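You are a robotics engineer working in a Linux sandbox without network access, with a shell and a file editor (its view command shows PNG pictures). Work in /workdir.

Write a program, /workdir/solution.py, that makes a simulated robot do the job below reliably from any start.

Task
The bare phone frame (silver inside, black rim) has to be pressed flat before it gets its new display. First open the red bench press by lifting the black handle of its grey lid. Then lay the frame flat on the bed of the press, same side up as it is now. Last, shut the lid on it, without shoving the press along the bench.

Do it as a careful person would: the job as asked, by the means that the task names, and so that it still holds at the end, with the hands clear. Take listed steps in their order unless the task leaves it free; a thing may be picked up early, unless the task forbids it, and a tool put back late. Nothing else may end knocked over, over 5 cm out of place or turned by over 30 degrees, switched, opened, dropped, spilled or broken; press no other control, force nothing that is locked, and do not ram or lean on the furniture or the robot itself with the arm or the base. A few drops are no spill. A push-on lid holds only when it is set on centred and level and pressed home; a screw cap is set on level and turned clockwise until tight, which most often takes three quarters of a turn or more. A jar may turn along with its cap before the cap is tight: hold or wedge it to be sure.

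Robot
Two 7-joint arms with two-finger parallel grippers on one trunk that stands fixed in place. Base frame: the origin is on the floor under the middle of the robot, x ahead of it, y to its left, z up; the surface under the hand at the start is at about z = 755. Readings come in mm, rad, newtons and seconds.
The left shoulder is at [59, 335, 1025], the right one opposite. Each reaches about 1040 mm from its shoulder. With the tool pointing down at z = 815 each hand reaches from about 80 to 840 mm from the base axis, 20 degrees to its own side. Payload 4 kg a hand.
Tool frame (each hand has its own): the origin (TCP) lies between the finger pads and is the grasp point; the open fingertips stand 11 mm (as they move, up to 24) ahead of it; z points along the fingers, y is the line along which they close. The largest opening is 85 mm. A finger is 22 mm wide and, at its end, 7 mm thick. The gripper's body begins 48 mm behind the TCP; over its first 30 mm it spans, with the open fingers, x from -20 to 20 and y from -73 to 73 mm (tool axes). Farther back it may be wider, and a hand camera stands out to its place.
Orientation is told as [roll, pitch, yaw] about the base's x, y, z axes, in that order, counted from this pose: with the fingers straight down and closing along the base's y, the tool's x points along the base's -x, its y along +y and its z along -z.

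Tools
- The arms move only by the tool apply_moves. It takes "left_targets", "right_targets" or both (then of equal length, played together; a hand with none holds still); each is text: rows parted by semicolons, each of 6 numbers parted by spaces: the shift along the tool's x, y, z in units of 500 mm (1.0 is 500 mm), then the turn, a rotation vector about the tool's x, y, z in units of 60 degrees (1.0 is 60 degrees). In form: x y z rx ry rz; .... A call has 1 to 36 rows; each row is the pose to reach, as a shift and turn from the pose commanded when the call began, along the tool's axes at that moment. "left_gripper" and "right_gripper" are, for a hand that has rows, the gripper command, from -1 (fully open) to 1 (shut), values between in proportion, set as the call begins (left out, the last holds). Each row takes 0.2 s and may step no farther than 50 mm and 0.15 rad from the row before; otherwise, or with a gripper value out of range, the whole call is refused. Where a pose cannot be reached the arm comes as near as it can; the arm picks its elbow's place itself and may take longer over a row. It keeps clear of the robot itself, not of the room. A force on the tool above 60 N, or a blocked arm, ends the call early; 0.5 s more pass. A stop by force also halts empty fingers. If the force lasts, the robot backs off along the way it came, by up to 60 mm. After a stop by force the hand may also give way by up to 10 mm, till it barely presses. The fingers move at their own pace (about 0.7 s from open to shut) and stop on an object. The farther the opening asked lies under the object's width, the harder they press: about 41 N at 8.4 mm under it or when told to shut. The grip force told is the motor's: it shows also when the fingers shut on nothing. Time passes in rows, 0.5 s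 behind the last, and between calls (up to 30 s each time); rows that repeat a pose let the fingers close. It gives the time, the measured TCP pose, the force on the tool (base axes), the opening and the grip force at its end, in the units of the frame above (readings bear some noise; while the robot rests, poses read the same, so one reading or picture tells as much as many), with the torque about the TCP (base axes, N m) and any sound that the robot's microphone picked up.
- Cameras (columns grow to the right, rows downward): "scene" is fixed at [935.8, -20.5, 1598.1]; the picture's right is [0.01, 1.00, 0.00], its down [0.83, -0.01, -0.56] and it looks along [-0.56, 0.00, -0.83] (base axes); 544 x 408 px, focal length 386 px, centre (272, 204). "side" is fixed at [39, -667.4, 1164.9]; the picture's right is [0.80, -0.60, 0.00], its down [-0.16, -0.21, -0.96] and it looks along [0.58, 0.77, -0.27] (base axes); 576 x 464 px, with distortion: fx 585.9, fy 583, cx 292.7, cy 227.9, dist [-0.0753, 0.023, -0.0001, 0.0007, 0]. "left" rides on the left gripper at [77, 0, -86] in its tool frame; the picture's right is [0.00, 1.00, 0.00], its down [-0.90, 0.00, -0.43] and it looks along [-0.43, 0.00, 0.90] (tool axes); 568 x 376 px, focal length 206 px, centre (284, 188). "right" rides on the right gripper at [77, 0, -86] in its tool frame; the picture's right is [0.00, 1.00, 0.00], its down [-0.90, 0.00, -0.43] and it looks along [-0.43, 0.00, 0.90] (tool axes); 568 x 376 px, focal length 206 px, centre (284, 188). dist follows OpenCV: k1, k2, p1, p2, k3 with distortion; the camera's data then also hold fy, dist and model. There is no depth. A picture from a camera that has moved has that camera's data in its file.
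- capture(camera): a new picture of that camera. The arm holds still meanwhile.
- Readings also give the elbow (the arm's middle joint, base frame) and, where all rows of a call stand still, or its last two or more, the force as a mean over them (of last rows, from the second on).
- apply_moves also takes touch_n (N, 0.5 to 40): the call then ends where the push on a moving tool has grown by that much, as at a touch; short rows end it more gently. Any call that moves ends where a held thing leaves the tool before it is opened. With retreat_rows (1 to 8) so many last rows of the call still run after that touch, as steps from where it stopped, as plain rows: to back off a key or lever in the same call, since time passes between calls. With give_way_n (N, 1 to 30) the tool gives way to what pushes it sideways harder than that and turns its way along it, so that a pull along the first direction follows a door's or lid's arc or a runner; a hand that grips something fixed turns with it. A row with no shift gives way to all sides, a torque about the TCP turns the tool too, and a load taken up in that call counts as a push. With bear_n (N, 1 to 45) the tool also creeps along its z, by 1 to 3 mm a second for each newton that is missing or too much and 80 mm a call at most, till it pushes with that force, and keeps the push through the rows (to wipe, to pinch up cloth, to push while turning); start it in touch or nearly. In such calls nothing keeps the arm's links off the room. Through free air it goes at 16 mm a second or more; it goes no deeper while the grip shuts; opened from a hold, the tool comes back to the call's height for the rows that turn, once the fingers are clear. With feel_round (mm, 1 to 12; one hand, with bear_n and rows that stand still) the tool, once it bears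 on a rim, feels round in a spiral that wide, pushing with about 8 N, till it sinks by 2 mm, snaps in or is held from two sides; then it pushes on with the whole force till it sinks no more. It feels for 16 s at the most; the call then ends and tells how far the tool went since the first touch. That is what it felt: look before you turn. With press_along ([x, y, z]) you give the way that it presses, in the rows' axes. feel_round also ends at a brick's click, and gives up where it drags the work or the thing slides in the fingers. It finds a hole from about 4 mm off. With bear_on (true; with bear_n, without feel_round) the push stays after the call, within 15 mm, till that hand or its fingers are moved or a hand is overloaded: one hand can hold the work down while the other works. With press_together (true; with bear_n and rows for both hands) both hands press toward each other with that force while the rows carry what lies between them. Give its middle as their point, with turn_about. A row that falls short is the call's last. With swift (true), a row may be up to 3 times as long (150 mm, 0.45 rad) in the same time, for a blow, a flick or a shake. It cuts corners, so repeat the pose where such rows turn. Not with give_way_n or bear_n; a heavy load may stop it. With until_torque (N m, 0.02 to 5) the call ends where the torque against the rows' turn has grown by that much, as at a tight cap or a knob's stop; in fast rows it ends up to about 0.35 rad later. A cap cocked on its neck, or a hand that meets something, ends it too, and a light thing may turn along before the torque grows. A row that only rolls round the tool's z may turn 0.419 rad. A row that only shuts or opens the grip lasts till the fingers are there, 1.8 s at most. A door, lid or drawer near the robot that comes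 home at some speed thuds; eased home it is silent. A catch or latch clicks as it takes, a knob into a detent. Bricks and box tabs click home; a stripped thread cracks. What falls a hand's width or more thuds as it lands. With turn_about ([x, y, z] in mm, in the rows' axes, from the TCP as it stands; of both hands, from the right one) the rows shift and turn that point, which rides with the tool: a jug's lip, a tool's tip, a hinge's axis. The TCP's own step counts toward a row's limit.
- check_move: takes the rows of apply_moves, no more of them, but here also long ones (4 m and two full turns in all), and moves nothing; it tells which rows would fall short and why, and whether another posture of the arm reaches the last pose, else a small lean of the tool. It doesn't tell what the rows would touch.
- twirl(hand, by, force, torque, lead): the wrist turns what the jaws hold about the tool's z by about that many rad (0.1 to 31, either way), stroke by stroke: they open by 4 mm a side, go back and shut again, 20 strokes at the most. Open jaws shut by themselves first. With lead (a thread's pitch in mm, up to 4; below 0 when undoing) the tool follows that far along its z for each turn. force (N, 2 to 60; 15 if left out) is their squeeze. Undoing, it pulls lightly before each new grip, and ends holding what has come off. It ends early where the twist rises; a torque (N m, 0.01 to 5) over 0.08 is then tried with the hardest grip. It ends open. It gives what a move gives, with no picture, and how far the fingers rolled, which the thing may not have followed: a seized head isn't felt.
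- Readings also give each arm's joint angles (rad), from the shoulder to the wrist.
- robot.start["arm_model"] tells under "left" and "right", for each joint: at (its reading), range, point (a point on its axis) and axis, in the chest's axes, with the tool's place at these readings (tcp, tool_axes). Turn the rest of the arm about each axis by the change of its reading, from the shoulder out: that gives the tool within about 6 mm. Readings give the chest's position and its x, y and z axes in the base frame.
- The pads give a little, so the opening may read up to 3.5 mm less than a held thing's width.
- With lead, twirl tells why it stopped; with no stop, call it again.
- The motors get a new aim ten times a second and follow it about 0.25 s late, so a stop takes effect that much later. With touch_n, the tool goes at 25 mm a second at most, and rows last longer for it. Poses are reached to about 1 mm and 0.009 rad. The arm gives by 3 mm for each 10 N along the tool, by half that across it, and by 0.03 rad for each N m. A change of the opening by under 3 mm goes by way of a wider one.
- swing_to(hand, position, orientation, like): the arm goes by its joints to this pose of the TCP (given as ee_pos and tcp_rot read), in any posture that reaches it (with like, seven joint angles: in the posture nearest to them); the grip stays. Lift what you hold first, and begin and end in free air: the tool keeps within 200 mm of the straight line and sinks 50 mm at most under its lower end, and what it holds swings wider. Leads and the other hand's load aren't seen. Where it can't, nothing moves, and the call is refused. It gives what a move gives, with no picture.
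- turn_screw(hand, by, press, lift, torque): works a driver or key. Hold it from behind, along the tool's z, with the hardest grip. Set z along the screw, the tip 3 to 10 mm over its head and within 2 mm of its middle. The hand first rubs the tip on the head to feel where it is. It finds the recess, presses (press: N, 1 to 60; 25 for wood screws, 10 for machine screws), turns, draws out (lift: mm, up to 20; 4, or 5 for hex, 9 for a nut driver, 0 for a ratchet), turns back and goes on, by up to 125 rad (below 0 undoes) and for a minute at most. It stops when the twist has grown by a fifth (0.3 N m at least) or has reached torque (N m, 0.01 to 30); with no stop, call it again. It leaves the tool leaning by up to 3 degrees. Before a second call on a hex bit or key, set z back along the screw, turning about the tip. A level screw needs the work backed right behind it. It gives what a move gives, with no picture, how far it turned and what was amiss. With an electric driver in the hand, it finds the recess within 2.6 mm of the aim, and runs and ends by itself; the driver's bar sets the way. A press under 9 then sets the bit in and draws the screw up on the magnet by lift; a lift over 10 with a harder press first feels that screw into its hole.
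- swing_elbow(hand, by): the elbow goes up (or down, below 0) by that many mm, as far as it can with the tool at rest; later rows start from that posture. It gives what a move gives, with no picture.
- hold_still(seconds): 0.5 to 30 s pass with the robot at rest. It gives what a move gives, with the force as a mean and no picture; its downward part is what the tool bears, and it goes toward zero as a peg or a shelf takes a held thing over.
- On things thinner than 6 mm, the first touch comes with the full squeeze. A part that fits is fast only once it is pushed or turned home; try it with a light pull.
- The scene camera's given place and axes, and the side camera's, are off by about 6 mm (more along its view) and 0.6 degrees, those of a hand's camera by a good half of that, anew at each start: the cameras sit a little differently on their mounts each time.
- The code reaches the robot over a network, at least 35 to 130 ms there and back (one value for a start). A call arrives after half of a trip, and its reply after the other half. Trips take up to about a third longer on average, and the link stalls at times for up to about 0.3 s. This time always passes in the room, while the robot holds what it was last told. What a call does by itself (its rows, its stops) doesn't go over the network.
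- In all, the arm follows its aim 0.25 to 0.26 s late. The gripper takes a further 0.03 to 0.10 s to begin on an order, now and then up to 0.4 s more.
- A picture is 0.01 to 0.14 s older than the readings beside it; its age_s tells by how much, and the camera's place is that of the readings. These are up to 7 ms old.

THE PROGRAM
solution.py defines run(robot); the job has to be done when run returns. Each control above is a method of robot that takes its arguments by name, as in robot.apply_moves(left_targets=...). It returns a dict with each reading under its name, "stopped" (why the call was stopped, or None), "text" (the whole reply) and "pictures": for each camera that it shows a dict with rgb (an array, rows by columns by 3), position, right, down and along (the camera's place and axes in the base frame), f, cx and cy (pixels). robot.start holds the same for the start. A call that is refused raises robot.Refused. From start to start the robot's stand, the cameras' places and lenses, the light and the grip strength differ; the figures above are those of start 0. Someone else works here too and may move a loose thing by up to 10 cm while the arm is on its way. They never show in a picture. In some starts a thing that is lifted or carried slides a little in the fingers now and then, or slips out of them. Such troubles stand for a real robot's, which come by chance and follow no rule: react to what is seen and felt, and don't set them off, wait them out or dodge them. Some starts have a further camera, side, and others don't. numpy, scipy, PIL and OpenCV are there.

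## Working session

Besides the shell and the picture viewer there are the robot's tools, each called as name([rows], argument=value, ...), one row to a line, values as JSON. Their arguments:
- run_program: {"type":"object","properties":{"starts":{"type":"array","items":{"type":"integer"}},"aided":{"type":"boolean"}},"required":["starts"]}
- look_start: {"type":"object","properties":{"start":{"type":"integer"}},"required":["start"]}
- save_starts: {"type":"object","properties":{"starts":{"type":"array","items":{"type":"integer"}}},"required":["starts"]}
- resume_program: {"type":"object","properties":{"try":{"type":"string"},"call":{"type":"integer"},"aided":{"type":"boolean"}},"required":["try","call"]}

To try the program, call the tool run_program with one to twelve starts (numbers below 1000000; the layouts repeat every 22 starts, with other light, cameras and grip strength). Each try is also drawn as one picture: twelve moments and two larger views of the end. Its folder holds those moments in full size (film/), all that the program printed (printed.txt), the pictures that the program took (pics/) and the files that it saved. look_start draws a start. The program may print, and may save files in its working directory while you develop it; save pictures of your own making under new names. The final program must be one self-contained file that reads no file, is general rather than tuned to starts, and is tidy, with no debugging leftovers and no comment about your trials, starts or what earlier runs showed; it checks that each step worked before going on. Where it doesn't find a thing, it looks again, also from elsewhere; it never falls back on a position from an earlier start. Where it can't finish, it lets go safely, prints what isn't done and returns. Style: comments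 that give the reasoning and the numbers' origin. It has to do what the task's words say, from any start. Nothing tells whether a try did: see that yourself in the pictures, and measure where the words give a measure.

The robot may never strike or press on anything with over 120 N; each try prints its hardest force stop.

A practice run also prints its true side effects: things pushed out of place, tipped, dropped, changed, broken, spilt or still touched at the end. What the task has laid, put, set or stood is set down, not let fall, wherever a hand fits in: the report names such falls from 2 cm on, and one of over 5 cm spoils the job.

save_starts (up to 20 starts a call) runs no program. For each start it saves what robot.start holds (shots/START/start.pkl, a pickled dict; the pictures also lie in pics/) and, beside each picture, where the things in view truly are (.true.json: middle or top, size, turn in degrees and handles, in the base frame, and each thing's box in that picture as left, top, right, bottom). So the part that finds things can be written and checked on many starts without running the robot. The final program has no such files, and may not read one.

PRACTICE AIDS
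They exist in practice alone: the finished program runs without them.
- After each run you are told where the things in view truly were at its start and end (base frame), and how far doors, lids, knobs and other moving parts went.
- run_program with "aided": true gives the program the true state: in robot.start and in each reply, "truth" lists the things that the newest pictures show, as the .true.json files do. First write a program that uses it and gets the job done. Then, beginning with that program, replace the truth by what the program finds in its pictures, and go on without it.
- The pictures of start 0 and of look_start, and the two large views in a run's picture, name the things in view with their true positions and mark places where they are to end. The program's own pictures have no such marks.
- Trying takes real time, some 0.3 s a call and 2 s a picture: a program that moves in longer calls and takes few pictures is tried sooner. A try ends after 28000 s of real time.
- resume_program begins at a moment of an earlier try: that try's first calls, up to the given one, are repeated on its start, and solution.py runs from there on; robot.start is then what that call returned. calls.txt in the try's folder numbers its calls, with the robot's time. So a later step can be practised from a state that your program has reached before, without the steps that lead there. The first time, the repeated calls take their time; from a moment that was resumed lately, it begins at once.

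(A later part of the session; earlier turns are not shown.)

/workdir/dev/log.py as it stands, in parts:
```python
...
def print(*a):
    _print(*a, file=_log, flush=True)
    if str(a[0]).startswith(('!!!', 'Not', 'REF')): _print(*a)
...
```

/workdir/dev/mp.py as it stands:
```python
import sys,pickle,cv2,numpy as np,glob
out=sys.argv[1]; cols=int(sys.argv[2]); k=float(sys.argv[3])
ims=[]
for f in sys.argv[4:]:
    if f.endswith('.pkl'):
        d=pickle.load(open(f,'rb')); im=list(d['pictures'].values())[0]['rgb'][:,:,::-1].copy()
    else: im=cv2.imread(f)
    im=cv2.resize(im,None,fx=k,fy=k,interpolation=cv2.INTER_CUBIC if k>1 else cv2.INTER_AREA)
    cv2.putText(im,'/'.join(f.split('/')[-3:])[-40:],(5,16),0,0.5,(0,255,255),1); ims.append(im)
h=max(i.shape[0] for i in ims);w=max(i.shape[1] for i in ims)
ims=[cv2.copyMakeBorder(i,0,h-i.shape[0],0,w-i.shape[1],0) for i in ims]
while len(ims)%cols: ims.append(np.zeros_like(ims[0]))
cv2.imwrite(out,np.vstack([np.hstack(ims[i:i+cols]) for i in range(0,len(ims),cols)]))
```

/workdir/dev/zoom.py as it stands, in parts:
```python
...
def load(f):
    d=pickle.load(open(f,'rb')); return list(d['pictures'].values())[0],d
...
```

```bash
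cd /workdir && ls runs/009_start7 | head -80; cat runs/009_start7/log.txt | cut -c1-230 | sed -n 1,200p
```

```text
calls.txt
film
film.png
log.txt
pics
printed.txt
solution.py
v00_left.pkl
v01_scene.pkl
v02_left.pkl
v03_left.pkl
v04_left.pkl
v05_left.pkl
v06_left.pkl
v07_left.pkl
v08_scene.pkl
v09_left.pkl
v10_left.pkl
v11_left.pkl
v12_left.pkl
v13_left.pkl
v14_left.pkl
v15_scene.pkl
v16_left.pkl
v17_left.pkl
v18_left.pkl
v19_left.pkl
v20_left.pkl
v21_left.pkl
v22_left.pkl
v23_left.pkl
v24_left.pkl
v25_left.pkl
v26_left.pkl
v27_left.pkl
v28_left.pkl
v29_scene.pkl
v30_left.pkl
v31_left.pkl
v32_left.pkl
v33_left.pkl
v34_left.pkl
v35_left.pkl
v36_left.pkl
v37_left.pkl
v38_left.pkl
v39_scene.pkl
v40_left.pkl
v41_left.pkl
v42_left.pkl
v43_left.pkl
v44_left.pkl
v45_left.pkl
v46_left.pkl
v47_left.pkl
v48_left.pkl
v49_left.pkl
v50_left.pkl
v51_scene.pkl
v52_left.pkl
v53_left.pkl
v54_left.pkl
v55_left.pkl
v56_left.pkl
v57_scene.pkl
v58_left.pkl
v59_left.pkl
v60_left.pkl
v61_left.pkl
v62_left.pkl
v63_left.pkl
v64_left.pkl
v65_left.pkl
v66_left.pkl
v67_scene.pkl
v68_left.pkl
v69_left.pkl
v70_left.pkl
v71_left.pkl
v72_left.pkl
   2.0 move<_run_code<_run_module_as_main           n5  [ 379.3 -421.2 1100.2] rot[ 0. -0.  0.] F[ 0. -0.  0.] w85.0 g0 q[-1.4  0.5 -1.7  1.6  0.5  1.6  2.8]  
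   5.8 move<travel<look_from<guesses<find_press<ope n15 [ 540.5  180.2 1086.4] rot[ 0. 25. 90.] F[-0. -0.  0.] w85.1 g0 q[-0.3  0.5 -0.6  1.3 -0.2  1.4  1.4]  
   pic v00 left look<look_from<guesses<find_press<open_lid TRUE ([695.0, -29.0, 795.0], 90.0, 0) | ([417.0, -40.0, 792.0], -90.0, -4.0)
   pic v01 scene guesses<find_press<open_lid TRUE ([695.0, -29.0, 795.0], 90.0, 0) | ([417.0, -40.0, 792.0], -90.0, -4.0)
      sweep 2 press [408. -48. 792.] 0
  11.9 move<travel<look_from<find_press<open_lid    n15 [353.1 -46.8 936.9] rot[ 1. -0. -0.] F[ 0.  0. -0.] w85.1 g0 q[ 0.4  0.6 -0.8  1.5  0.5  1.2  1.8]  
   pic v02 left look<look_from<find_press<open_lid TRUE ([695.0, -29.0, 795.0], 90.0, 0) | ([417.0, -40.0, 792.0], -90.0, -4.0)
      fit press [413.7 -37.  792. ] yaw 0.6 tilt 0.0 lid -3.9 q 0.84 
  15.7 move<travel<look_from<find_press<open_lid    n14 [360.6 -37.6 940.1] rot[-0.  0. 90.] F[-0. -0. -1.] w85.1 g0 q[ 0.6  0.5 -0.4  1.6  0.2  1.1  0.5]  
   pic v03 left look<look_from<find_press<open_lid TRUE ([695.0, -29.0, 795.0], 90.0, 0) | ([417.0, -40.0, 792.0], -90.0, -4.0)
      fit press [413.9 -43.3 792. ] yaw 0.4 tilt 0.0 lid -4.6 q 0.81 
  18.1 move<travel<look_from<find_press<open_lid    n7  [360.2  62.3 936.7] rot[-0. 40. 90.] F[1. 0. 0.] w85.1 g0 q[-0.6  0.5 -1.1  2.2 -0.4  0.4  1.6]  
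  20.2 move<approach<travel<look_from<find_press<op n4  [360.1  61.6 900.9] rot[ 0. 40. 90.] F[-0. -0.  1.] w85.1 g0 q[-0.5  0.6 -1.   2.2 -0.4  0.3  1.6]  
   pic v04 left look<look_from<find_press<open_lid TRUE ([695.0, -29.0, 795.0], 90.0, 0) | ([417.0, -40.0, 792.0], -90.0, -4.0)
      fit press [413.9 -42.9 792. ] yaw 0.3 tilt 0.0 lid -3.7 q 0.81 
      fit press [416.9 -40.5 791.8] yaw 0.1 tilt 0.0 lid -4.3 q 0.83 (array([-2.5,  0.9,  0.9]), array([-0.4, -0.1,  0.3]))
  22.4 move<travel<look_from<see_press<swing_lid<op n4  [398.3  17.8 951.8] rot[ 0. 21. 90.] F[ 0.  1. -0.] w85.1 g0 q[ 0.1  0.4 -0.6  1.8 -0.1  0.8  1. ]  
   pic v05 left look<look_from<see_press<swing_lid<open_lid TRUE ([695.0, -29.0, 795.0], 90.0, 0) | ([417.0, -40.0, 792.0], -90.0, -4.0)
      fit press [416.9 -40.5 791.8] yaw 0.1 tilt 0.0 lid -4.4 q 0.75 
      fit press [416.9 -40.5 791.8] yaw 0.1 tilt 0.0 lid -4.4 q 0.73 
  25.9 move<travel<swing_lid<open_lid               n6  [318.8 -39.8 935.5] rot[-20.  -0.  90.] F[-0. -0. -1.] w27.8 g0 q[ 1.1  0.4 -0.1  1.8  0.5  0.9  0.1]  
  29.7 move<approach<travel<swing_lid<open_lid      n8  [318.7 -41.  859.1] rot[-20.   0.  90.] F[ 0. -0.  0.] w27.8 g0 q[ 1.1  0.5 -0.   2.   0.6  0.6 -0.1]  
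  31.5 move<approach<swing_lid<open_lid             n4  [329.6 -40.8 830.3] rot[-20.  -0.  90.] F[-0. -1. -0.] w27.8 g0 q[ 1.1  0.6 -0.   2.   0.7  0.6 -0.1]  
  33.2 grip<swing_lid<open_lid                      n4  [329.7 -41.8 830.8] rot[-20.   0.  90.] F[ 2. -3. -0.] w9.7 g15 q[ 1.1  0.6 -0.   2.   0.6  0.6 -0.1]  
  39.2 swing_lid<open_lid                           n27 [471.3 -41.2 873.6] rot[17.  1. 90.] F[ 2. -3. -0.] w9.7 g15 q[ 0.5  0.9 -0.4  1.   0.1  1.4  0.8]  ['heard: thud']
  42.5 swing_lid<open_lid                           n13 [481.8 -41.  864.9] rot[20.  1. 90.] F[-4.  0.  5.] w9.7 g14 q[ 0.5  1.  -0.4  0.9  0.1  1.5  0.8]  
  44.5 grip<let_go<swing_lid<open_lid               n4  [481.8 -41.  864.9] rot[20.  1. 89.] F[ 0.  0. -0.] w28.4 g0 q[ 0.5  1.  -0.4  0.9  0.1  1.5  0.8]  
  45.7 move<let_go<swing_lid<open_lid               n3  [493.6 -40.2 891.5] rot[20.  0. 90.] F[-0. -0.  0.] w28.4 g0 q[ 0.5  1.  -0.4  0.8  0.1  1.6  0.8]  
  47.9 move<travel<look_from<see_press<swing_lid<op n7  [397.8  17.8 952. ] rot[-0. 20. 90.] F[1. 0. 0.] w85.3 g0 q[ 0.1  0.4 -0.6  1.8 -0.1  0.8  1. ]  
   pic v06 left look<look_from<see_press<swing_lid<open_lid TRUE ([695.0, -29.0, 795.0], 90.0, 0) | ([417.0, -40.0, 792.0], -90.0, 110.0)
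      fit press [416.4 -40.4 791.8] yaw 0.1 tilt 0.0 lid 108.3 q 0.98 
      fit press [416.9 -40.3 791.8] yaw -0.0 tilt 0.0 lid -2.5 q 0.26 
  50.9 move<travel<look_from<guesses<find_frame<lay n8  [ 539.3  180.6 1086.6] rot[ 0. 25. 90.] F[-0.  0. -1.] w85.3 g0 q[-0.3  0.5 -0.6  1.3 -0.2  1.4  1.4]  
   pic v07 left look<look_from<guesses<find_frame<lay_frame TRUE ([695.0, -29.0, 795.0], 90.0, 0) | ([417.0, -40.0, 792.0], -90.0, 110.0)
   pic v08 scene guesses<find_frame<lay_frame TRUE ([695.0, -29.0, 795.0], 90.0, 0) | ([417.0, -40.0, 792.0], -90.0, 110.0)
      sweep 2 frame [684.  -40.  798.8] 90
  55.8 move<travel<look_from<find_frame<lay_frame   n8  [684.  24. 937.] rot[ 0. 35. 90.] F[-1.  1. -0.] w85.3 g0 q[ 0.   1.  -0.5  0.9 -0.2  1.1  1.3]  
  59.1 move<approach<travel<look_from<find_frame<la n5  [683.9  21.8 888.8] rot[ 0. 35. 90.] F[-0. -0.  1.] w85.3 g0 q[-0.   1.  -0.5  1.  -0.2  1.   1.4]  
   pic v09 left look<look_from<find_frame<lay_frame TRUE ([695.0, -29.0, 795.0], 90.0, 0) | ([417.0, -40.0, 792.0], None, 110.0)
      fit frame [694.1 -29.9 797.8] yaw 89.8 tilt 0.6 q 0.95
  64.4 move<approach<pick_up<lay_frame              n7  [695.  -32.4 857.4] rot[ 1. 35. 90.] F[ 1. -1.  0.] w80.5 g0 q[ 0.1  1.1 -0.5  0.8 -0.1  1.   1.3]  
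   pic v10 left look<pick_up<lay_frame TRUE ([695.0, -29.0, 795.0], 90.0, 0) | ([417.0, -40.0, 792.0], None, 110.0)
      fit frame [694.4 -30.5 798.4] yaw 90.1 tilt 0.9 q 1.00
  67.2 move<approach<pick_up<lay_frame              n4  [694.7 -32.1 825.4] rot[ 1. 36. 91.] F[ 0. -0. -0.] w80.5 g0 q[ 0.1  1.2 -0.5  0.9 -0.1  1.   1.4]  
   pic v11 left look<pick_up<lay_frame TRUE ([695.0, -29.0, 795.0], 90.0, 0) | ([417.0, -40.0, 792.0], None, 110.0)
      fit frame [694.3 -30.3 797.2] yaw 90.0 tilt 0.6 q 0.96
  69.4 move<approach<pick_up<lay_frame              n1  [695.3 -31.2 818.5] rot[ 1. 35. 90.] F[0. 0. 0.] w80.5 g0 q[ 0.1  1.2 -0.5  0.9 -0.1  1.   1.4]  
  71.6 move<pick_up<lay_frame                       n8  [694.8 -31.8 809. ] rot[ 1. 35. 90.] F[-0.  0.  0.] w80.5 g0 q[ 0.1  1.2 -0.5  0.9 -0.1  0.9  1.4] STOP:row 8 (left hand): the force on the tool changed by as much as was ask
  72.4 move<pick_up<lay_frame                       n1  [693.6 -29.2 812.5] rot[ 1. 35. 90.] F[ 0. -0.  0.] w80.5 g0 q[ 0.1  1.2 -0.5  0.9 -0.1  0.9  1.4]  
  74.2 grip<pick_up<lay_frame                       n4  [694.2 -29.1 812.7] rot[ 1. 35. 91.] F[0. 0. 0.] w70.4 g38 q[ 0.1  1.2 -0.5  0.9 -0.1  0.9  1.4]  
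  75.3 move<carry<bring_to_bed<lay_frame            n2  [693.8 -28.9 821.5] rot[ 1. 35. 91.] F[ 0.  1. -0.] w70.4 g38 q[ 0.1  1.2 -0.5  0.9 -0.1  1.   1.4]  
   pic v12 left look<carry<bring_to_bed<lay_frame TRUE ([694.0, -29.0, 804.0], 90.0, 0) | ([417.0, -40.0, 792.0], None, 110.0)
      fit frame [693.6 -30.2 805.9] yaw 89.8 tilt 0.7 q 1.00
  79.2 move<carry<bring_to_bed<lay_frame            n25 [ 580.8 -179.   824.2] rot[ 0. 35. 91.] F[-1. -1.  0.] w0.0 g12 q[ 0.3  1.1 -0.5  1.1 -0.1  0.7  1.1] STOP:row 12 (left hand): the held thing left the tool; the commanded pos
!!! TROUBLE the frame slipped out or met something
  80.0 move<let_go                                  n1  [ 582.4 -176.2  837.5] rot[ 0. 35. 91.] F[ 0. -1. -1.] w0.0 g29 q[ 0.3  1.  -0.5  1.1 -0.1  0.7  1.1]  
  81.6 move<travel<look_from<find_frame<lay_frame   n5  [ 580.3 -117.9  938.5] rot[-0. 35. 90.] F[0. 0. 0.] w85.1 g0 q[ 0.2  0.9 -0.5  1.2 -0.2  0.8  1.1]  
  83.9 move<approach<travel<look_from<find_frame<la n4  [ 581.2 -117.3  897.1] rot[-0. 35. 90.] F[ 0. -0. -0.] w85.1 g0 q[ 0.2  0.9 -0.5  1.2 -0.2  0.8  1.2]  
   pic v13 left look<look_from<find_frame<lay_frame TRUE ([578.0, -167.0, 783.0], 106.0, 36) | ([417.0, -40.0, 792.0], -90.0, 110.0)
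      fit frame [ 581.9 -176.8  804.7] yaw 94.0 tilt 13.9 q 0.23
      sweep 1 frame [ 640.7 -216.3  760.8] 0
      fit frame [ 618.2 -210.3  784.4] yaw -175.3 tilt 24.6 q 0.34
  89.4 move<travel<look_from<guesses<find_frame<lay n10 [ 542.4  180.1 1088.5] rot[ 0. 25. 90.] F[0. 0. 0.] w85.1 g0 q[-0.3  0.5 -0.6  1.3 -0.2  1.4  1.4]  
   pic v14 left look<look_from<guesses<find_frame<lay_frame TRUE ([578.0, -167.0, 783.0], 106.0, 36) | ([417.0, -40.0, 792.0], -90.0, 110.0)
   pic v15 scene guesses<find_frame<lay_frame TRUE ([578.0, -167.0, 783.0], 106.0, 36) | ([417.0, -40.0, 792.0], -90.0, 110.0)
      sweep 2 frame [792.  240.  760.8] -5
  93.8 move<travel<look_from<find_frame<lay_frame   n9  [748.3 295.2 935.9] rot[ 0. 35. 90.] F[ 0. -0. -0.] w85.1 g0 q[-0.3  1.2 -0.5  0.3 -0.1  1.7  1.6]  
  97.9 move<approach<travel<look_from<find_frame<la n9  [762.8 296.7 851.1] rot[ 0. 35. 90.] F[ 1. -0. -0.] w85.1 g0 q[-0.3  1.3 -0.5  0.4 -0.1  1.6  1.7]  
   pic v16 left look<look_from<find_frame<lay_frame TRUE ([578.0, -167.0, 783.0], 106.0, 36) | ([417.0, -40.0, 792.0], None, 110.0)
      fit frame [793.4 225.7 749.7] yaw -1.2 tilt 6.7 q 0.09
      sweep 1 frame [804.  228.  760.8] 175
      fit frame [801.6 227.  757.3] yaw 178.8 tilt 11.1 q 0.13
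      sweep 1 frame [ 720.  -252.   798.8] 40
 105.1 move<travel<look_from<find_frame<lay_frame   n15 [ 683.4 -169.9  936.9] rot[ 0. 35. 90.] F[ 0. -0.  1.] w85.1 g0 q[ 0.4  1.2 -0.4  0.4 -0.1  1.3  1.1]  
 107.7 move<approach<travel<look_from<find_frame<la n5  [ 689.8 -171.6  888.7] rot[ 0. 35. 90.] F[-1. -0.  1.] w85.1 g0 q[ 0.4  1.2 -0.4  0.4 -0.1  1.2  1.1]  
   pic v17 left look<look_from<find_frame<lay_frame TRUE ([578.0, -167.0, 783.0], 106.0, 36) | ([417.0, -40.0, 792.0], None, 110.0)
      fit frame [ 703.5 -265.9  788.7] yaw -130.6 tilt 37.0 q 0.18
      sweep 1 frame [ 676.  -128.   798.8] 0
      fit frame [679.5 -87.8 244. ] yaw -5.4 tilt 0.1 q 0.00
      sweep 1 frame [ 740.  -280.   760.8] 90
 112.9 move<travel<look_from<find_frame<lay_frame   n3  [ 674.8 -181.6  937.7] rot[-0. 35. 90.] F[ 0. -0.  1.] w85.1 g0 q[ 0.4  1.2 -0.4  0.4 -0.1  1.3  1.1]  
 117.1 move<approach<travel<look_from<find_frame<la n9  [ 688.3 -187.8  850.9] rot[ 0. 35. 90.] F[-0.  1.  0.] w85.1 g0 q[ 0.4  1.3 -0.4  0.4 -0.1  1.1  1.1]  
   pic v18 left look<look_from<find_frame<lay_frame TRUE ([578.0, -167.0, 783.0], 106.0, 36) | ([417.0, -40.0, 792.0], None, 110.0)
      fit frame [ 743.2 -269.9  736.3] yaw 91.4 tilt 11.9 q 0.20
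      sweep 1 frame [ 792.  -156.   798.8] -5
      fit frame [ 789.1 -164.7  785.1] yaw -2.7 tilt 44.2 q 0.37
 124.0 move<travel<look_from<find_frame<lay_frame   n15 [399.2 160.7 938. ] rot[-0. 35. 90.] F[ 0. -0. -0.] w85.1 g0 q[-0.7  0.5 -0.9  2.1 -0.4  0.7  1.8]  
 126.6 move<approach<travel<look_from<find_frame<la n5  [398.5 163.4 888.7] rot[-0. 35. 90.] F[ 0. -0. -0.] w85.1 g0 q[-0.6  0.6 -0.8  2.1 -0.4  0.6  1.8]  
   pic v19 left look<look_from<find_frame<lay_frame TRUE ([578.0, -167.0, 783.0], 106.0, 36) | ([417.0, -40.0, 792.0], -90.0, 110.0)
      fit frame [393.6 110.6 809. ] yaw 2.0 tilt 9.4 q 0.20
      sweep 1 frame [356.  148.  798.8] 90
      fit frame [360.5 134.2 802.3] yaw -89.7 tilt 6.7 q 0.11
 131.4 move<travel<look_from<find_frame<lay_frame   n8  [400.  -35.6 935.1] rot[ 0. 35. 90.] F[ 1. -1.  0.] w85.1 g0 q[-0.   0.5 -0.7  1.9 -0.4  0.5  1.3]  
 132.7 move<approach<travel<look_from<find_frame<la n2  [400.3 -36.9 919.6] rot[ 0. 35. 90.] F[ 2. -0.  0.] w85.1 g0 q[-0.   0.6 -0.7  1.9 -0.4  0.4  1.3]  
   pic v20 left look<look_from<find_frame<lay_frame TRUE ([578.0, -167.0, 783.0], 106.0, 36) | ([417.0, -40.0, 792.0], -90.0, 110.0)
      fit frame [397.6 -91.4 799.6] yaw 0.6 tilt 10.8 q 0.09
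      sweep 1 frame [444.  -32.  798.8] -90
      fit frame [419.5 -13.6 914.1] yaw 89.9 tilt 68.9 q 0.13
 137.4 move<travel<look_from<find_frame<lay_frame   n6  [600.3 -37.8 936. ] rot[ 0. 35. 90.] F[ 0.  1. -1.] w85.1 g0 q[ 0.1  0.8 -0.5  1.2 -0.2  0.9  1.3]  
 139.9 move<approach<travel<look_from<find_frame<la n5  [600.7 -37.8 890.6] rot[-0. 35. 90.] F[-0. -0.  0.] w85.1 g0 q[ 0.1  0.9 -0.5  1.3 -0.2  0.8  1.3]  
   pic v21 left look<look_from<find_frame<lay_frame TRUE ([578.0, -167.0, 783.0], 106.0, 36) | ([417.0, -40.0, 792.0], -90.0, 110.0)
      fit frame [ 597.8 -100.   796.8] yaw 4.3 tilt 5.8 q 0.14
      sweep 1 frame [548.   -4.  760.8] -95
      fit frame [549.8  -6.4 768. ] yaw -93.6 tilt 9.2 q 0.57
 147.0 move<approach<pick_up<lay_frame              n10 [539.5  -5.5 828.6] rot[-11.  34.  80.] F[-0. -0. -0.] w80.0 g0 q[-0.1  0.9 -0.7  1.7 -0.2  0.3  1.5]  
   pic v22 left look<pick_up<lay_frame TRUE ([578.0, -167.0, 783.0], 106.0, 36) | ([417.0, -40.0, 792.0], -90.0, 110.0)
      fit frame [551.3   9.1 783.1] yaw 85.1 tilt 26.0 q 0.50
      sweep 1 frame [465.8  97.6 768. ] -95
      fit frame [465.8  97.6 768. ] yaw -95.0 tilt 0.0 q 0.00
 150.9 move<travel<look_from<find_frame<lay_frame   n5  [549.8  56.2 935.7] rot[ 0. 35. 90.] F[ 0. -1. -1.] w85.2 g0 q[-0.2  0.7 -0.6  1.6 -0.3  0.8  1.4]  
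 155.4 move<approach<travel<look_from<find_frame<la n8  [549.5  56.5 858.7] rot[-0. 35. 90.] F[-0.  1. -0.] w85.2 g0 q[-0.2  0.8 -0.6  1.6 -0.2  0.6  1.5]  
   pic v23 left look<look_from<find_frame<lay_frame TRUE ([578.0, -167.0, 783.0], 106.0, 36) | ([417.0, -40.0, 792.0], -90.0, 110.0)
      fit frame [547.7   1.9 775. ] yaw -97.6 tilt 28.7 q 0.52
      sweep 1 frame [553.8  73.6 760.8] -95
      fit frame [556.6  90.4 772.8] yaw 87.3 tilt 13.4 q 0.55
 160.6 move<approach<pick_up<lay_frame              n5  [568.2  80.4 832.4] rot[12. 27. 95.] F[0. 0. 0.] w80.4 g0 q[-0.1  0.9 -0.5  1.3 -0.1  1.   1.4]  
   pic v24 left look<pick_up<lay_frame TRUE ([578.0, -167.0, 783.0], 106.0, 36) | ([417.0, -40.0, 792.0], -90.0, 110.0)
      fit frame [554.2  87.5 761.8] yaw 85.0 tilt 6.2 q 0.47
      sweep 1 frame [644.6 210.4 772.8] -90
      fit frame [644.6 210.4 772.8] yaw -90.0 tilt 0.0 q 0.00
 164.6 move<travel<look_from<find_frame<lay_frame   n5  [556.9 152.  936.5] rot[-0. 35. 90.] F[-0. -0.  0.] w85.0 g0 q[-0.4  0.7 -0.6  1.6 -0.3  0.9  1.6]  
 168.9 move<approach<travel<look_from<find_frame<la n8  [556.4 156.3 863.3] rot[ 0. 35. 90.] F[-0.  1. -1.] w85.0 g0 q[-0.4  0.8 -0.6  1.6 -0.3  0.8  1.7]  
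   pic v25 left look<look_from<find_frame<lay_frame TRUE ([578.0, -167.0, 783.0], 106.0, 36) | ([417.0, -40.0, 792.0], -90.0, 110.0)
      fit frame [555.8  72.5 759.8] yaw -93.3 tilt 16.7 q 0.44
      sweep 1 frame [532.6 186.4 760.8] -170
      fit frame [547.7 187.6 767.2] yaw 10.1 tilt 5.9 q 0.57
 174.9 move<approach<pick_up<lay_frame              n12 [553.1 188.1 827.8] rot[ 0. 41. 10.] F[ 0. -0.  0.] w80.1 g0 q[ 0.   1.3 -0.6  0.6  0.3  2.   2.6]  
   pic v26 left look<pick_up<lay_frame TRUE ([578.0, -167.0, 783.0], 106.0, 36) | ([417.0, -40.0, 792.0], -90.0, 110.0)
      fit frame [549.  184.7 772.5] yaw 8.0 tilt 24.1 q 0.30
      sweep 1 frame [675.7 127.6 767.2] -160
      fit frame [675.7 127.6 767.2] yaw -160.0 tilt 0.0 q 0.00
 178.3 move<travel<look_from<find_frame<lay_frame   n15 [552.8 188.4 893.9] rot[ 0. 40. 10.] F[-0.  0.  0.] w85.3 g0 q[ 0.1  1.2 -0.4  0.6  0.1  2.   2.6]  ['left hand out of reach, approached as far as the arm can: row 2 (row 2: 
!!! TROUBLE the arm was stopped on its way
 179.1 move<travel<look_from<find_frame<lay_frame   n14 [553.2 188.7 900.4] rot[-0. 40. 10.] F[ 0. -1.  1.] w85.3 g0 q[ 0.1  1.2 -0.4  0.6  0.1  2.1  2.6]  ['left hand out of reach, approached as far as the arm can: row 1 (row 1: 
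!!! TROUBLE the arm was stopped on its way
 180.0 move<travel<look_from<find_frame<lay_frame   n13 [553.1 188.6 906.6] rot[-0. 40. 10.] F[ 1. -0.  0.] w85.3 g0 q[ 0.1  1.2 -0.4  0.6  0.1  2.1  2.6]  ['left hand out of reach, approached as far as the arm can: row 1 (row 1: 
!!! TROUBLE the arm was stopped on its way
 180.8 move<travel<look_from<find_frame<lay_frame   n13 [553.  189.2 913.3] rot[-1. 39. 10.] F[0. 0. 1.] w85.3 g0 q[ 0.   1.2 -0.4  0.6  0.1  2.   2.6]  ['left hand out of reach, approached as far as the arm can: row 1 (row 1: joi
!!! TROUBLE the arm was stopped on its way
 181.7 move<travel<look_from<find_frame<lay_frame   n13 [552.9 188.9 920.1] rot[-1. 39. 11.] F[-0. -0. -0.] w85.3 g0 q[ 0.   1.2 -0.4  0.6  0.1  2.   2.6]  ['left hand out of reach, approached as far as the arm can: row 1 (row 1: 
!!! TROUBLE the arm was stopped on its way
 182.5 move<travel<look_from<find_frame<lay_frame   n13 [553.9 189.3 925.3] rot[-1. 39. 11.] F[-1.  0.  0.] w85.3 g0 q[ 0.   1.2 -0.4  0.6  0.1  2.1  2.6]  ['left hand out of reach, approached as far as the arm can: row 1 (row 1: 
!!! TROUBLE the arm was stopped on its way
 183.3 move<travel<look_from<find_frame<lay_frame   n13 [553.5 188.8 931.7] rot[-1. 38. 10.] F[ 0. -1. -0.] w85.3 g0 q[ 0.   1.1 -0.4  0.6  0.1  2.1  2.6]  ['left hand out of reach, approached as far as the arm can: row 1 (row 1: 
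!!! TROUBLE the arm was stopped on its way
 186.6 move<travel<look_from<find_frame<lay_frame   n13 [548.4 251.8 936.3] rot[ 0. 35. 91.] F[0. 1. 1.] w85.3 g0 q[-0.4  0.6 -0.3  1.6 -0.5  1.1  1.9]  
 190.5 move<approach<travel<look_from<find_frame<la n8  [547.4 251.3 856.2] rot[-0. 35. 90.] F[-1.  0. -0.] w85.3 g0 q[-0.4  0.8 -0.3  1.6 -0.5  0.9  2. ]  
   pic v27 left look<look_from<find_frame<lay_frame TRUE ([578.0, -167.0, 783.0], 106.0, 36) | ([417.0, -40.0, 792.0], -90.0, 110.0)
      fit frame [548.3 184.2 756.3] yaw 3.3 tilt 10.4 q 0.36
      sweep 1 frame [659.7 247.6 798.8] 0
      fit frame [661.3 247.8 809.2] yaw -0.8 tilt 24.9 q 0.30
 195.6 move<travel<look_from<guesses<find_frame<lay n8  [ 539.6  178.9 1087.6] rot[ 0. 25. 90.] F[ 0.  0. -1.] w85.3 g0 q[-0.1  0.4 -0.3  1.3 -0.3  1.4  1.5]  
   pic v28 left look<look_from<guesses<find_frame<lay_frame TRUE ([578.0, -167.0, 783.0], 106.0, 36) | ([417.0, -40.0, 792.0], -90.0, 110.0)
   pic v29 scene guesses<find_frame<lay_frame TRUE ([578.0, -167.0, 783.0], 106.0, 36) | ([417.0, -40.0, 792.0], -90.0, 110.0)
      sweep 2 frame [796.  240.  760.8] -5
 200.1 move<travel<look_from<find_frame<lay_frame   n9  [749.3 293.8 936.3] rot[ 0. 35. 90.] F[ 0. -0.  0.] w85.3 g0 q[-0.2  1.2 -0.3  0.3 -0.3  1.7  1.7]  
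 204.2 move<approach<travel<look_from<find_frame<la n9  [762.1 295.8 851.5] rot[ 0. 35. 90.] F[-0. -1. -0.] w85.3 g0 q[-0.3  1.3 -0.3  0.4 -0.3  1.6  1.7]  
   pic v30 left look<look_from<find_frame<lay_frame TRUE ([578.0, -167.0, 783.0], 106.0, 36) | ([417.0, -40.0, 792.0], None, 110.0)
      fit frame [789.  226.7 752. ] yaw -179.0 tilt 16.5 q 0.13
      sweep 1 frame [804.  228.  760.8] 175
      fit frame [797.8 227.5 762. ] yaw -180.0 tilt 15.6 q 0.13
      sweep 1 frame [ 720.  -252.   798.8] 40
 211.4 move<travel<look_from<find_frame<lay_frame   n15 [ 679.  -167.4  935.5] rot[ 0. 35. 90.] F[ 1.  0. -0.] w85.3 g0 q[ 0.4  1.2 -0.2  0.4 -0.3  1.3  1.1]  
 214.0 move<approach<travel<look_from<find_frame<la n5  [ 690.9 -174.4  889.1] rot[ 0. 35. 90.] F[0. 0. 0.] w85.3 g0 q[ 0.4  1.2 -0.2  0.4 -0.3  1.2  1.2]  
   pic v31 left look<look_from<find_frame<lay_frame TRUE ([578.0, -167.0, 783.0], 106.0, 36) | ([417.0, -40.0, 792.0], None, 110.0)
      fit frame [ 718.8 -233.8  864.7] yaw -143.8 tilt 50.3 q 0.13
      sweep 1 frame [ 680.  -132.   798.8] 0
      fit frame [685.2 -73.2 149.1] yaw -5.4 tilt 0.1 q 0.00
      sweep 1 frame [ 740.  -288.   760.8] -90
 218.9 move<travel<look_from<find_frame<lay_frame   n3  [ 671.8 -186.3  937.1] rot[-0. 35. 90.] F[ 0. -0.  1.] w85.3 g0 q[ 0.5  1.2 -0.2  0.4 -0.3  1.2  1.1]  
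 223.1 move<approach<travel<look_from<find_frame<la n9  [ 684.6 -194.6  850.4] rot[ 0. 35. 90.] F[-0.  0.  1.] w85.3 g0 q[ 0.5  1.3 -0.2  0.4 -0.3  1.2  1.2]  
   pic v32 left look<look_from<find_frame<lay_frame TRUE ([578.0, -167.0, 783.0], 106.0, 36) | ([417.0, -40.0, 792.0], None, 110.0)
      fit frame [ 742.7 -273.8  757.2] yaw 92.3 tilt 6.2 q 0.25
      sweep 1 frame [ 632.  -212.   779.8] 170
      fit frame [ 627.5 -213.2  768.4] yaw 173.7 tilt 28.1 q 0.36
 229.2 move<travel<look_from<find_frame<lay_frame   n15 [399.4 163.7 939.4] rot[-0. 35. 90.] F[-1. -1. -1.] w85.3 g0 q[-0.4  0.4 -0.5  2.1 -0.6  0.8  2. ]  
 231.9 move<approach<travel<look_from<find_frame<la n6  [400.7 163.8 888.2] rot[ 0. 35. 90.] F[ 0.  0. -0.] w85.3 g0 q[-0.4  0.5 -0.5  2.1 -0.7  0.7  2.1]  
   pic v33 left look<look_from<find_frame<lay_frame TRUE ([578.0, -167.0, 783.0], 106.0, 36) | ([417.0, -40.0, 792.0], -90.0, 110.0)
      fit frame [397.2 101.9 804. ] yaw 4.7 tilt 24.0 q 0.20
      sweep 1 frame [356.  136.  798.8] -90
      fit frame [360.9 143.6 802.3] yaw 90.0 tilt 1.7 q 0.16
 236.5 move<travel<look_from<find_frame<lay_frame   n8  [402.4 -37.9 936. ] rot[ 0. 35. 90.] F[-0.  0. -1.] w85.3 g0 q[ 0.1  0.5 -0.5  1.9 -0.6  0.5  1.5]  
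 237.8 move<approach<travel<look_from<find_frame<la n2  [399.2 -35.6 918.9] rot[-0. 35. 90.] F[-0.  1. -1.] w85.3 g0 q[ 0.1  0.5 -0.5  2.  -0.6  0.5  1.5]  
   pic v34 left look<look_from<find_frame<lay_frame TRUE ([578.0, -167.0, 783.0], 106.0, 36) | ([417.0, -40.0, 792.0], -90.0, 110.0)
      fit frame [397.  -89.1 800.1] yaw -0.4 tilt 5.2 q 0.05
      sweep 1 frame [444.  -28.  798.8] -90
      fit frame [431.3 -24.6 856.6] yaw -90.4 tilt 48.7 q 0.20
 242.4 move<travel<look_from<find_frame<lay_frame   n7  [600.1 -38.1 936. ] rot[ 0. 35. 90.] F[-1.  0.  0.] w85.3 g0 q[ 0.2  0.8 -0.3  1.3 -0.4  0.9  1.4]  
 244.9 move<approach<travel<look_from<find_frame<la n5  [600.1 -36.8 890. ] rot[ 0. 35. 90.] F[ 0. -0. -0.] w85.3 g0 q[ 0.2  0.9 -0.4  1.3 -0.4  0.8  1.5]  
   pic v35 left look<look_from<find_frame<lay_frame TRUE ([578.0, -167.0, 783.0], 106.0, 36) | ([417.0, -40.0, 792.0], -90.0, 110.0)
      fit frame [599.2 -99.4 809. ] yaw -1.7 tilt 7.0 q 0.20
      sweep 1 frame [548.   -4.  760.8] -95
      fit frame [547.3   9.  747.6] yaw 82.9 tilt 3.8 q 0.52
 252.3 move<approach<pick_up<lay_frame              n11 [548.5   3.3 807.7] rot[ 2. 32. 84.] F[-1. -1. -1.] w80.0 g0 q[ 0.1  0.9 -0.4  1.5 -0.4  0.7  1.7]  
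   pic v36 left look<pick_up<lay_frame TRUE ([578.0, -167.0, 783.0], 106.0, 36) | ([417.0, -40.0, 792.0], -90.0, 110.0)
      fit frame [548.5  -1.3 746.6] yaw -95.2 tilt 8.3 q 0.50
      sweep 1 frame [647.3 121.  747.6] 90
      fit frame [647.3 121.  747.6] yaw 90.0 tilt 0.0 q 0.00
 256.1 move<travel<look_from<find_frame<lay_frame   n6  [548.3  70.7 936.7] rot[ 0. 35. 90.] F[ 0.  0. -0.] w85.3 g0 q[-0.1  0.6 -0.4  1.6 -0.5  0.9  1.6]  
 261.5 move<approach<travel<look_from<find_frame<la n10 [547.5  73.3 838.3] rot[ 0. 35. 90.] F[0. 1. 0.] w85.3 g0 q[-0.1  0.8 -0.4  1.7 -0.5  0.7  1.8]  
```

View /workdir/start0/pics/000_scene.png

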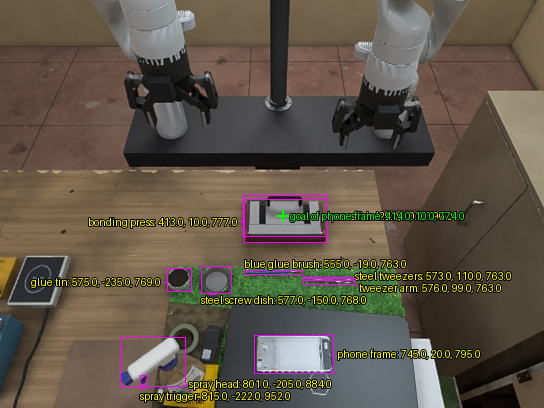

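```bash
cd /workdir && python - <<'E'
import json,glob
for s in (0,1,2):
    f=glob.glob(f'shots/{s}/pics/*scene*.true.json')[0]
    d=json.load(open(f))
    d=d if isinstance(d,list) else d.get('things',d)
    for t in d: print(s,{k:v for k,v in t.items() if k not in('box',)})
    break
E
for s in 3 6; do echo == $s; grep -E "carry|TROUBLE|let_go" runs/009_start$s/log.txt | cut -c1-250; done
```

```text
0 {'name': 'press lid', 'centre': [420.0, 10.0, 790.0], 'handles': [[383.0, 10.0, 824.0]], 'moves': 'turns', 'axis': [0.0, 1.0, 0.0], 'pivot': [467.0, 10.0, 792.0], 'now': -4.0, 'shut_open': [0.0, 110.0]}
0 {'name': 'phone frame', 'centre': [745.0, 20.0, 795.0], 'size': [154.0, 70.0, 6.0], 'yaw': 90.0, 'tilt': 0, 'foot_top_z': [792.0, 798.0]}
0 {'name': 'press bed', 'top': [414.0, 10.0, 774.0], 'size': [176.0, 84.0], 'yaw': 90.0}
0 {'name': 'bonding press', 'centre': [413.0, 10.0, 777.0], 'size': [200.0, 124.0, 44.0], 'yaw': -90.0, 'tilt': 0, 'foot_top_z': [755.0, 799.0]}
0 {'name': 'steel tweezers', 'centre': [573.0, 110.0, 763.0], 'size': [120.0, 4.0, 7.0], 'yaw': 86.0, 'tilt': 0, 'foot_top_z': [760.0, 767.0]}
0 {'name': 'tweezer arm', 'centre': [576.0, 99.0, 763.0], 'moves': 'turns', 'axis': [0.0, 0.0, 1.0], 'pivot': [571.0, 50.0, 763.0], 'now': -0.0, 'shut_open': [0.0, 4.0]}
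0 {'name': 'blue glue brush', 'centre': [555.0, -19.0, 763.0], 'size': [137.0, 7.0, 7.0], 'yaw': 92.0, 'tilt': 1, 'foot_top_z': [759.0, 768.0]}
0 {'name': 'glue tin', 'centre': [575.0, -235.0, 769.0], 'size': [50.0, 50.0, 18.0], 'yaw': -90.0, 'tilt': 0, 'foot_top_z': [760.0, 778.0]}
0 {'name': 'steel screw dish', 'centre': [577.0, -150.0, 768.0], 'size': [68.0, 66.0, 15.0], 'yaw': 90.0, 'tilt': 0, 'foot_top_z': [760.0, 775.0]}
0 {'name': 'spray head', 'centre': [801.0, -205.0, 884.0], 'size': [90.0, 32.0, 223.0], 'yaw': 128.0, 'tilt': 0, 'foot_top_z': [772.0, 995.0]}
0 {'name': 'spray trigger', 'centre': [815.0, -222.0, 952.0], 'handles': [[818.0, -227.0, 943.0]], 'moves': 'turns', 'axis': [0.79, 0.62, 0.0], 'pivot': [811.0, -217.0, 975.0], 'now': -0.0, 'shut_open': [0.0, 22.0]}
== 3
  45.2 grip<let_go<swing_lid<open_lid               n4  [532.2  10.  865.8] rot[20. -0. 89.] F[ 1.  0. -0.] w28.7 g0 q[ 0.4  1.1 -0.3  0.8  0.1  1.6  1. ]  
  46.5 move<let_go<swing_lid<open_lid               n3  [543.1   6.6 891.1] rot[20.  0. 89.] F[1. 0. 0.] w28.7 g0 q[ 0.4  1.1 -0.3  0.7  0.1  1.7  1. ]  
  72.7 move<carry<bring_to_bed<lay_frame            n2  [744.   20.6 821.3] rot[ 1. 35. 89.] F[-0.  1. -0.] w70.5 g31 q[ 0.1  1.3 -0.5  0.6 -0.1  1.2  1.4]  
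   pic v12 left look<carry<bring_to_bed<lay_frame TRUE ([744.0, 20.0, 803.0], 90.0, 0) | ([467.0, 10.0, 792.0], None, 110.0)
  79.1 move<carry<bring_to_bed<lay_frame            n25 [ 386.2 -193.7  821.9] rot[ 0. 35. 89.] F[ 1. -0. -0.] w70.5 g30 q[ 0.5  0.8 -0.5  1.7 -0.2  0.2  1. ]  
   pic v13 left look<carry<bring_to_bed<lay_frame TRUE ([386.0, -194.0, 804.0], 90.0, 1) | ([467.0, 10.0, 792.0], -90.0, 110.0)
  83.3 move<carry<bring_to_bed<lay_frame            n14 [387.8  12.  807.5] rot[ 1. 35. 90.] F[-0.  0. -1.] w70.5 g30 q[-0.1  0.8 -0.8  2.1 -0.   0.1  1.2]  
   pic v14 left look<carry<bring_to_bed<lay_frame TRUE ([388.0, 12.0, 790.0], 90.0, 0) | ([467.0, 10.0, 792.0], -90.0, 110.0)
  86.5 move<let_go<bring_to_bed<lay_frame           n10 [388.3  12.8 796.3] rot[ 0. 35. 89.] F[ 0. -0. -0.] w70.5 g31 q[-0.1  0.9 -0.8  2.1 -0.   0.1  1.3] STOP:row 3 (left hand): the force on the tool changed by as much as was asked; the c 
  88.1 grip<let_go<bring_to_bed<lay_frame           n4  [388.3  12.8 796.3] rot[ 0. 35. 89.] F[-0.  0. -0.] w77.3 g0 q[-0.1  0.9 -0.8  2.1 -0.   0.1  1.3]  
  89.0 move<let_go<bring_to_bed<lay_frame           n1  [388.8  12.1 811.8] rot[ 0. 35. 89.] F[-0.  0.  1.] w77.3 g0 q[-0.2  0.8 -0.8  2.1 -0.   0.1  1.2]  
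 141.5 grip<let_go<swing_lid<shut_lid               n4  [382.5  10.5 835.3] rot[-20.   0.  89.] F[ 0. -0. -1.] w28.5 g0 q[ 0.9  0.5 -0.   2.   0.7  0.5  0. ]  
 142.7 move<let_go<swing_lid<shut_lid               n3  [372.1  11.  863.9] rot[-20.   0.  89.] F[ 0. -0. -0.] w28.5 g0 q[ 0.9  0.5 -0.1  2.   0.7  0.6  0. ]  
== 6
  44.3 grip<let_go<swing_lid<open_lid               n4  [532.4  10.  866.6] rot[20. -0. 89.] F[0. 1. 0.] w28.5 g0 q[ 0.4  1.1 -0.3  0.8  0.1  1.6  1. ]  
  45.7 move<let_go<swing_lid<open_lid               n4  [544.4  10.1 893. ] rot[20. -0. 90.] F[ 0. -0.  0.] w28.5 g0 q[ 0.4  1.1 -0.3  0.7  0.1  1.7  1. ]  
  72.0 move<carry<bring_to_bed<lay_frame            n2  [744.7  21.1 822.2] rot[ 1. 35. 90.] F[ 0. -1. -0.] w70.2 g40 q[ 0.1  1.3 -0.5  0.6 -0.2  1.2  1.4]  
   pic v12 left look<carry<bring_to_bed<lay_frame TRUE ([745.0, 20.0, 805.0], 90.0, 0) | ([467.0, 10.0, 792.0], None, 110.0)
  75.0 move<carry<bring_to_bed<lay_frame            n25 [677.7 -67.4 821.1] rot[ 1. 35. 90.] F[-0. -1.  1.] w1.6 g34 q[ 0.2  1.2 -0.5  0.9 -0.2  0.9  1.3] STOP:row 9 (left hand): the held thing left the tool; the commanded pose is now the  
!!! TROUBLE the frame slipped out or met something
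  75.8 move<let_go                                  n1  [678. -66. 835.] rot[ 1. 35. 90.] F[ 0. -0. -1.] w2.3 g0 q[ 0.2  1.1 -0.5  0.9 -0.2  0.9  1.3]  
  95.0 move<carry<bring_to_bed<lay_frame            n2  [714.1 -18.2 821.2] rot[-0. 35. 89.] F[-0. -0.  0.] w70.3 g40 q[ 0.1  1.2 -0.5  0.8 -0.2  1.   1.4]  
   pic v16 left look<carry<bring_to_bed<lay_frame TRUE ([714.0, -19.0, 803.0], 90.0, 0) | ([467.0, 10.0, 792.0], None, 110.0)
 101.2 move<carry<bring_to_bed<lay_frame            n22 [ 389.7 -194.9  823.7] rot[-1. 35. 90.] F[-1.  0. -1.] w70.3 g40 q[ 0.5  0.8 -0.5  1.7 -0.2  0.2  1. ]  
   pic v17 left look<carry<bring_to_bed<lay_frame TRUE ([390.0, -196.0, 805.0], 90.0, 1) | ([467.0, 10.0, 792.0], -90.0, 110.0)
 105.1 move<carry<bring_to_bed<lay_frame            n14 [389.5 -30.6 810.3] rot[-1. 35. 90.] F[ 2.  1. -1.] w0.1 g19 q[-0.   0.8 -0.8  2.1 -0.1  0.1  1.2] STOP:row 13 (left hand): the held thing left the tool; the commanded pose is now the 
!!! TROUBLE the frame slipped out or met something
 105.9 move<let_go                                  n1  [388.9 -31.5 825.5] rot[-1. 35. 89.] F[-0. -1.  0.] w0.1 g33 q[-0.   0.8 -0.8  2.1 -0.1  0.1  1.2]  
 127.3 move<carry<bring_to_bed<lay_frame            n2  [378.2 -44.1 803.7] rot[-2. 34. 89.] F[1. 0. 0.] w70.4 g41 q[ 0.1  0.8 -0.7  2.1 -0.1  0.   1.1]  
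   pic v21 left look<carry<bring_to_bed<lay_frame TRUE ([379.0, -45.0, 787.0], 90.0, 2) | ([467.0, 10.0, 792.0], -90.0, 110.0)
 129.1 move<carry<bring_to_bed<lay_frame            n2  [389.3 -42.7 821.4] rot[ 0. 35. 90.] F[ 1.  0. -1.] w70.4 g40 q[ 0.   0.8 -0.8  2.  -0.1  0.1  1.1]  
   pic v22 left look<carry<bring_to_bed<lay_frame TRUE ([389.0, -44.0, 805.0], 90.0, 1) | ([467.0, 10.0, 792.0], -90.0, 110.0)
 131.3 move<carry<bring_to_bed<lay_frame            n4  [388.8  11.  805.8] rot[ 0. 35. 90.] F[ 0.  1. -1.] w70.4 g40 q[-0.1  0.8 -0.8  2.1  0.   0.1  1.2]  
   pic v23 left look<carry<bring_to_bed<lay_frame TRUE ([389.0, 10.0, 789.0], 90.0, 1) | ([467.0, 10.0, 792.0], -90.0, 110.0)
 134.1 move<let_go<bring_to_bed<lay_frame           n9  [388.5   9.6 794.8] rot[ 0. 34. 90.] F[-0. -0.  0.] w70.4 g40 q[-0.1  0.9 -0.8  2.1  0.   0.1  1.2] STOP:row 3 (left hand): the force on the tool changed by as much as was asked; the c 
 135.7 grip<let_go<bring_to_bed<lay_frame           n4  [388.3   9.6 794.9] rot[ 0. 34. 90.] F[-1. -0.  0.] w77.1 g0 q[-0.1  0.9 -0.8  2.1  0.   0.1  1.2]  
 136.4 move<let_go<bring_to_bed<lay_frame           n1  [388.3  10.1 810.2] rot[ 0. 34. 90.] F[-1. -1.  1.] w77.1 g0 q[-0.1  0.8 -0.8  2.1  0.   0.1  1.2]  
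 188.7 grip<let_go<swing_lid<shut_lid               n4  [383.   10.6 836.4] rot[-20.  -0.  90.] F[ 0.  0. -1.] w28.5 g0 q[ 0.9  0.5 -0.1  2.   0.7  0.5 -0. ]  
 190.1 move<let_go<swing_lid<shut_lid               n4  [372.2  11.1 864. ] rot[-20.   0.  90.] F[-0. -0.  0.] w28.5 g0 q[ 0.9  0.5 -0.1  2.   0.7  0.6  0. ]  
```

```bash
cd /workdir && python dev/mp.py /tmp/m.png 2 1.4 runs/009_start7/v13_left.pkl runs/009_start7/v14_left.pkl runs/009_start7/v17_left.pkl runs/009_start7/v15_scene.pkl
```

```text
(no output)
```

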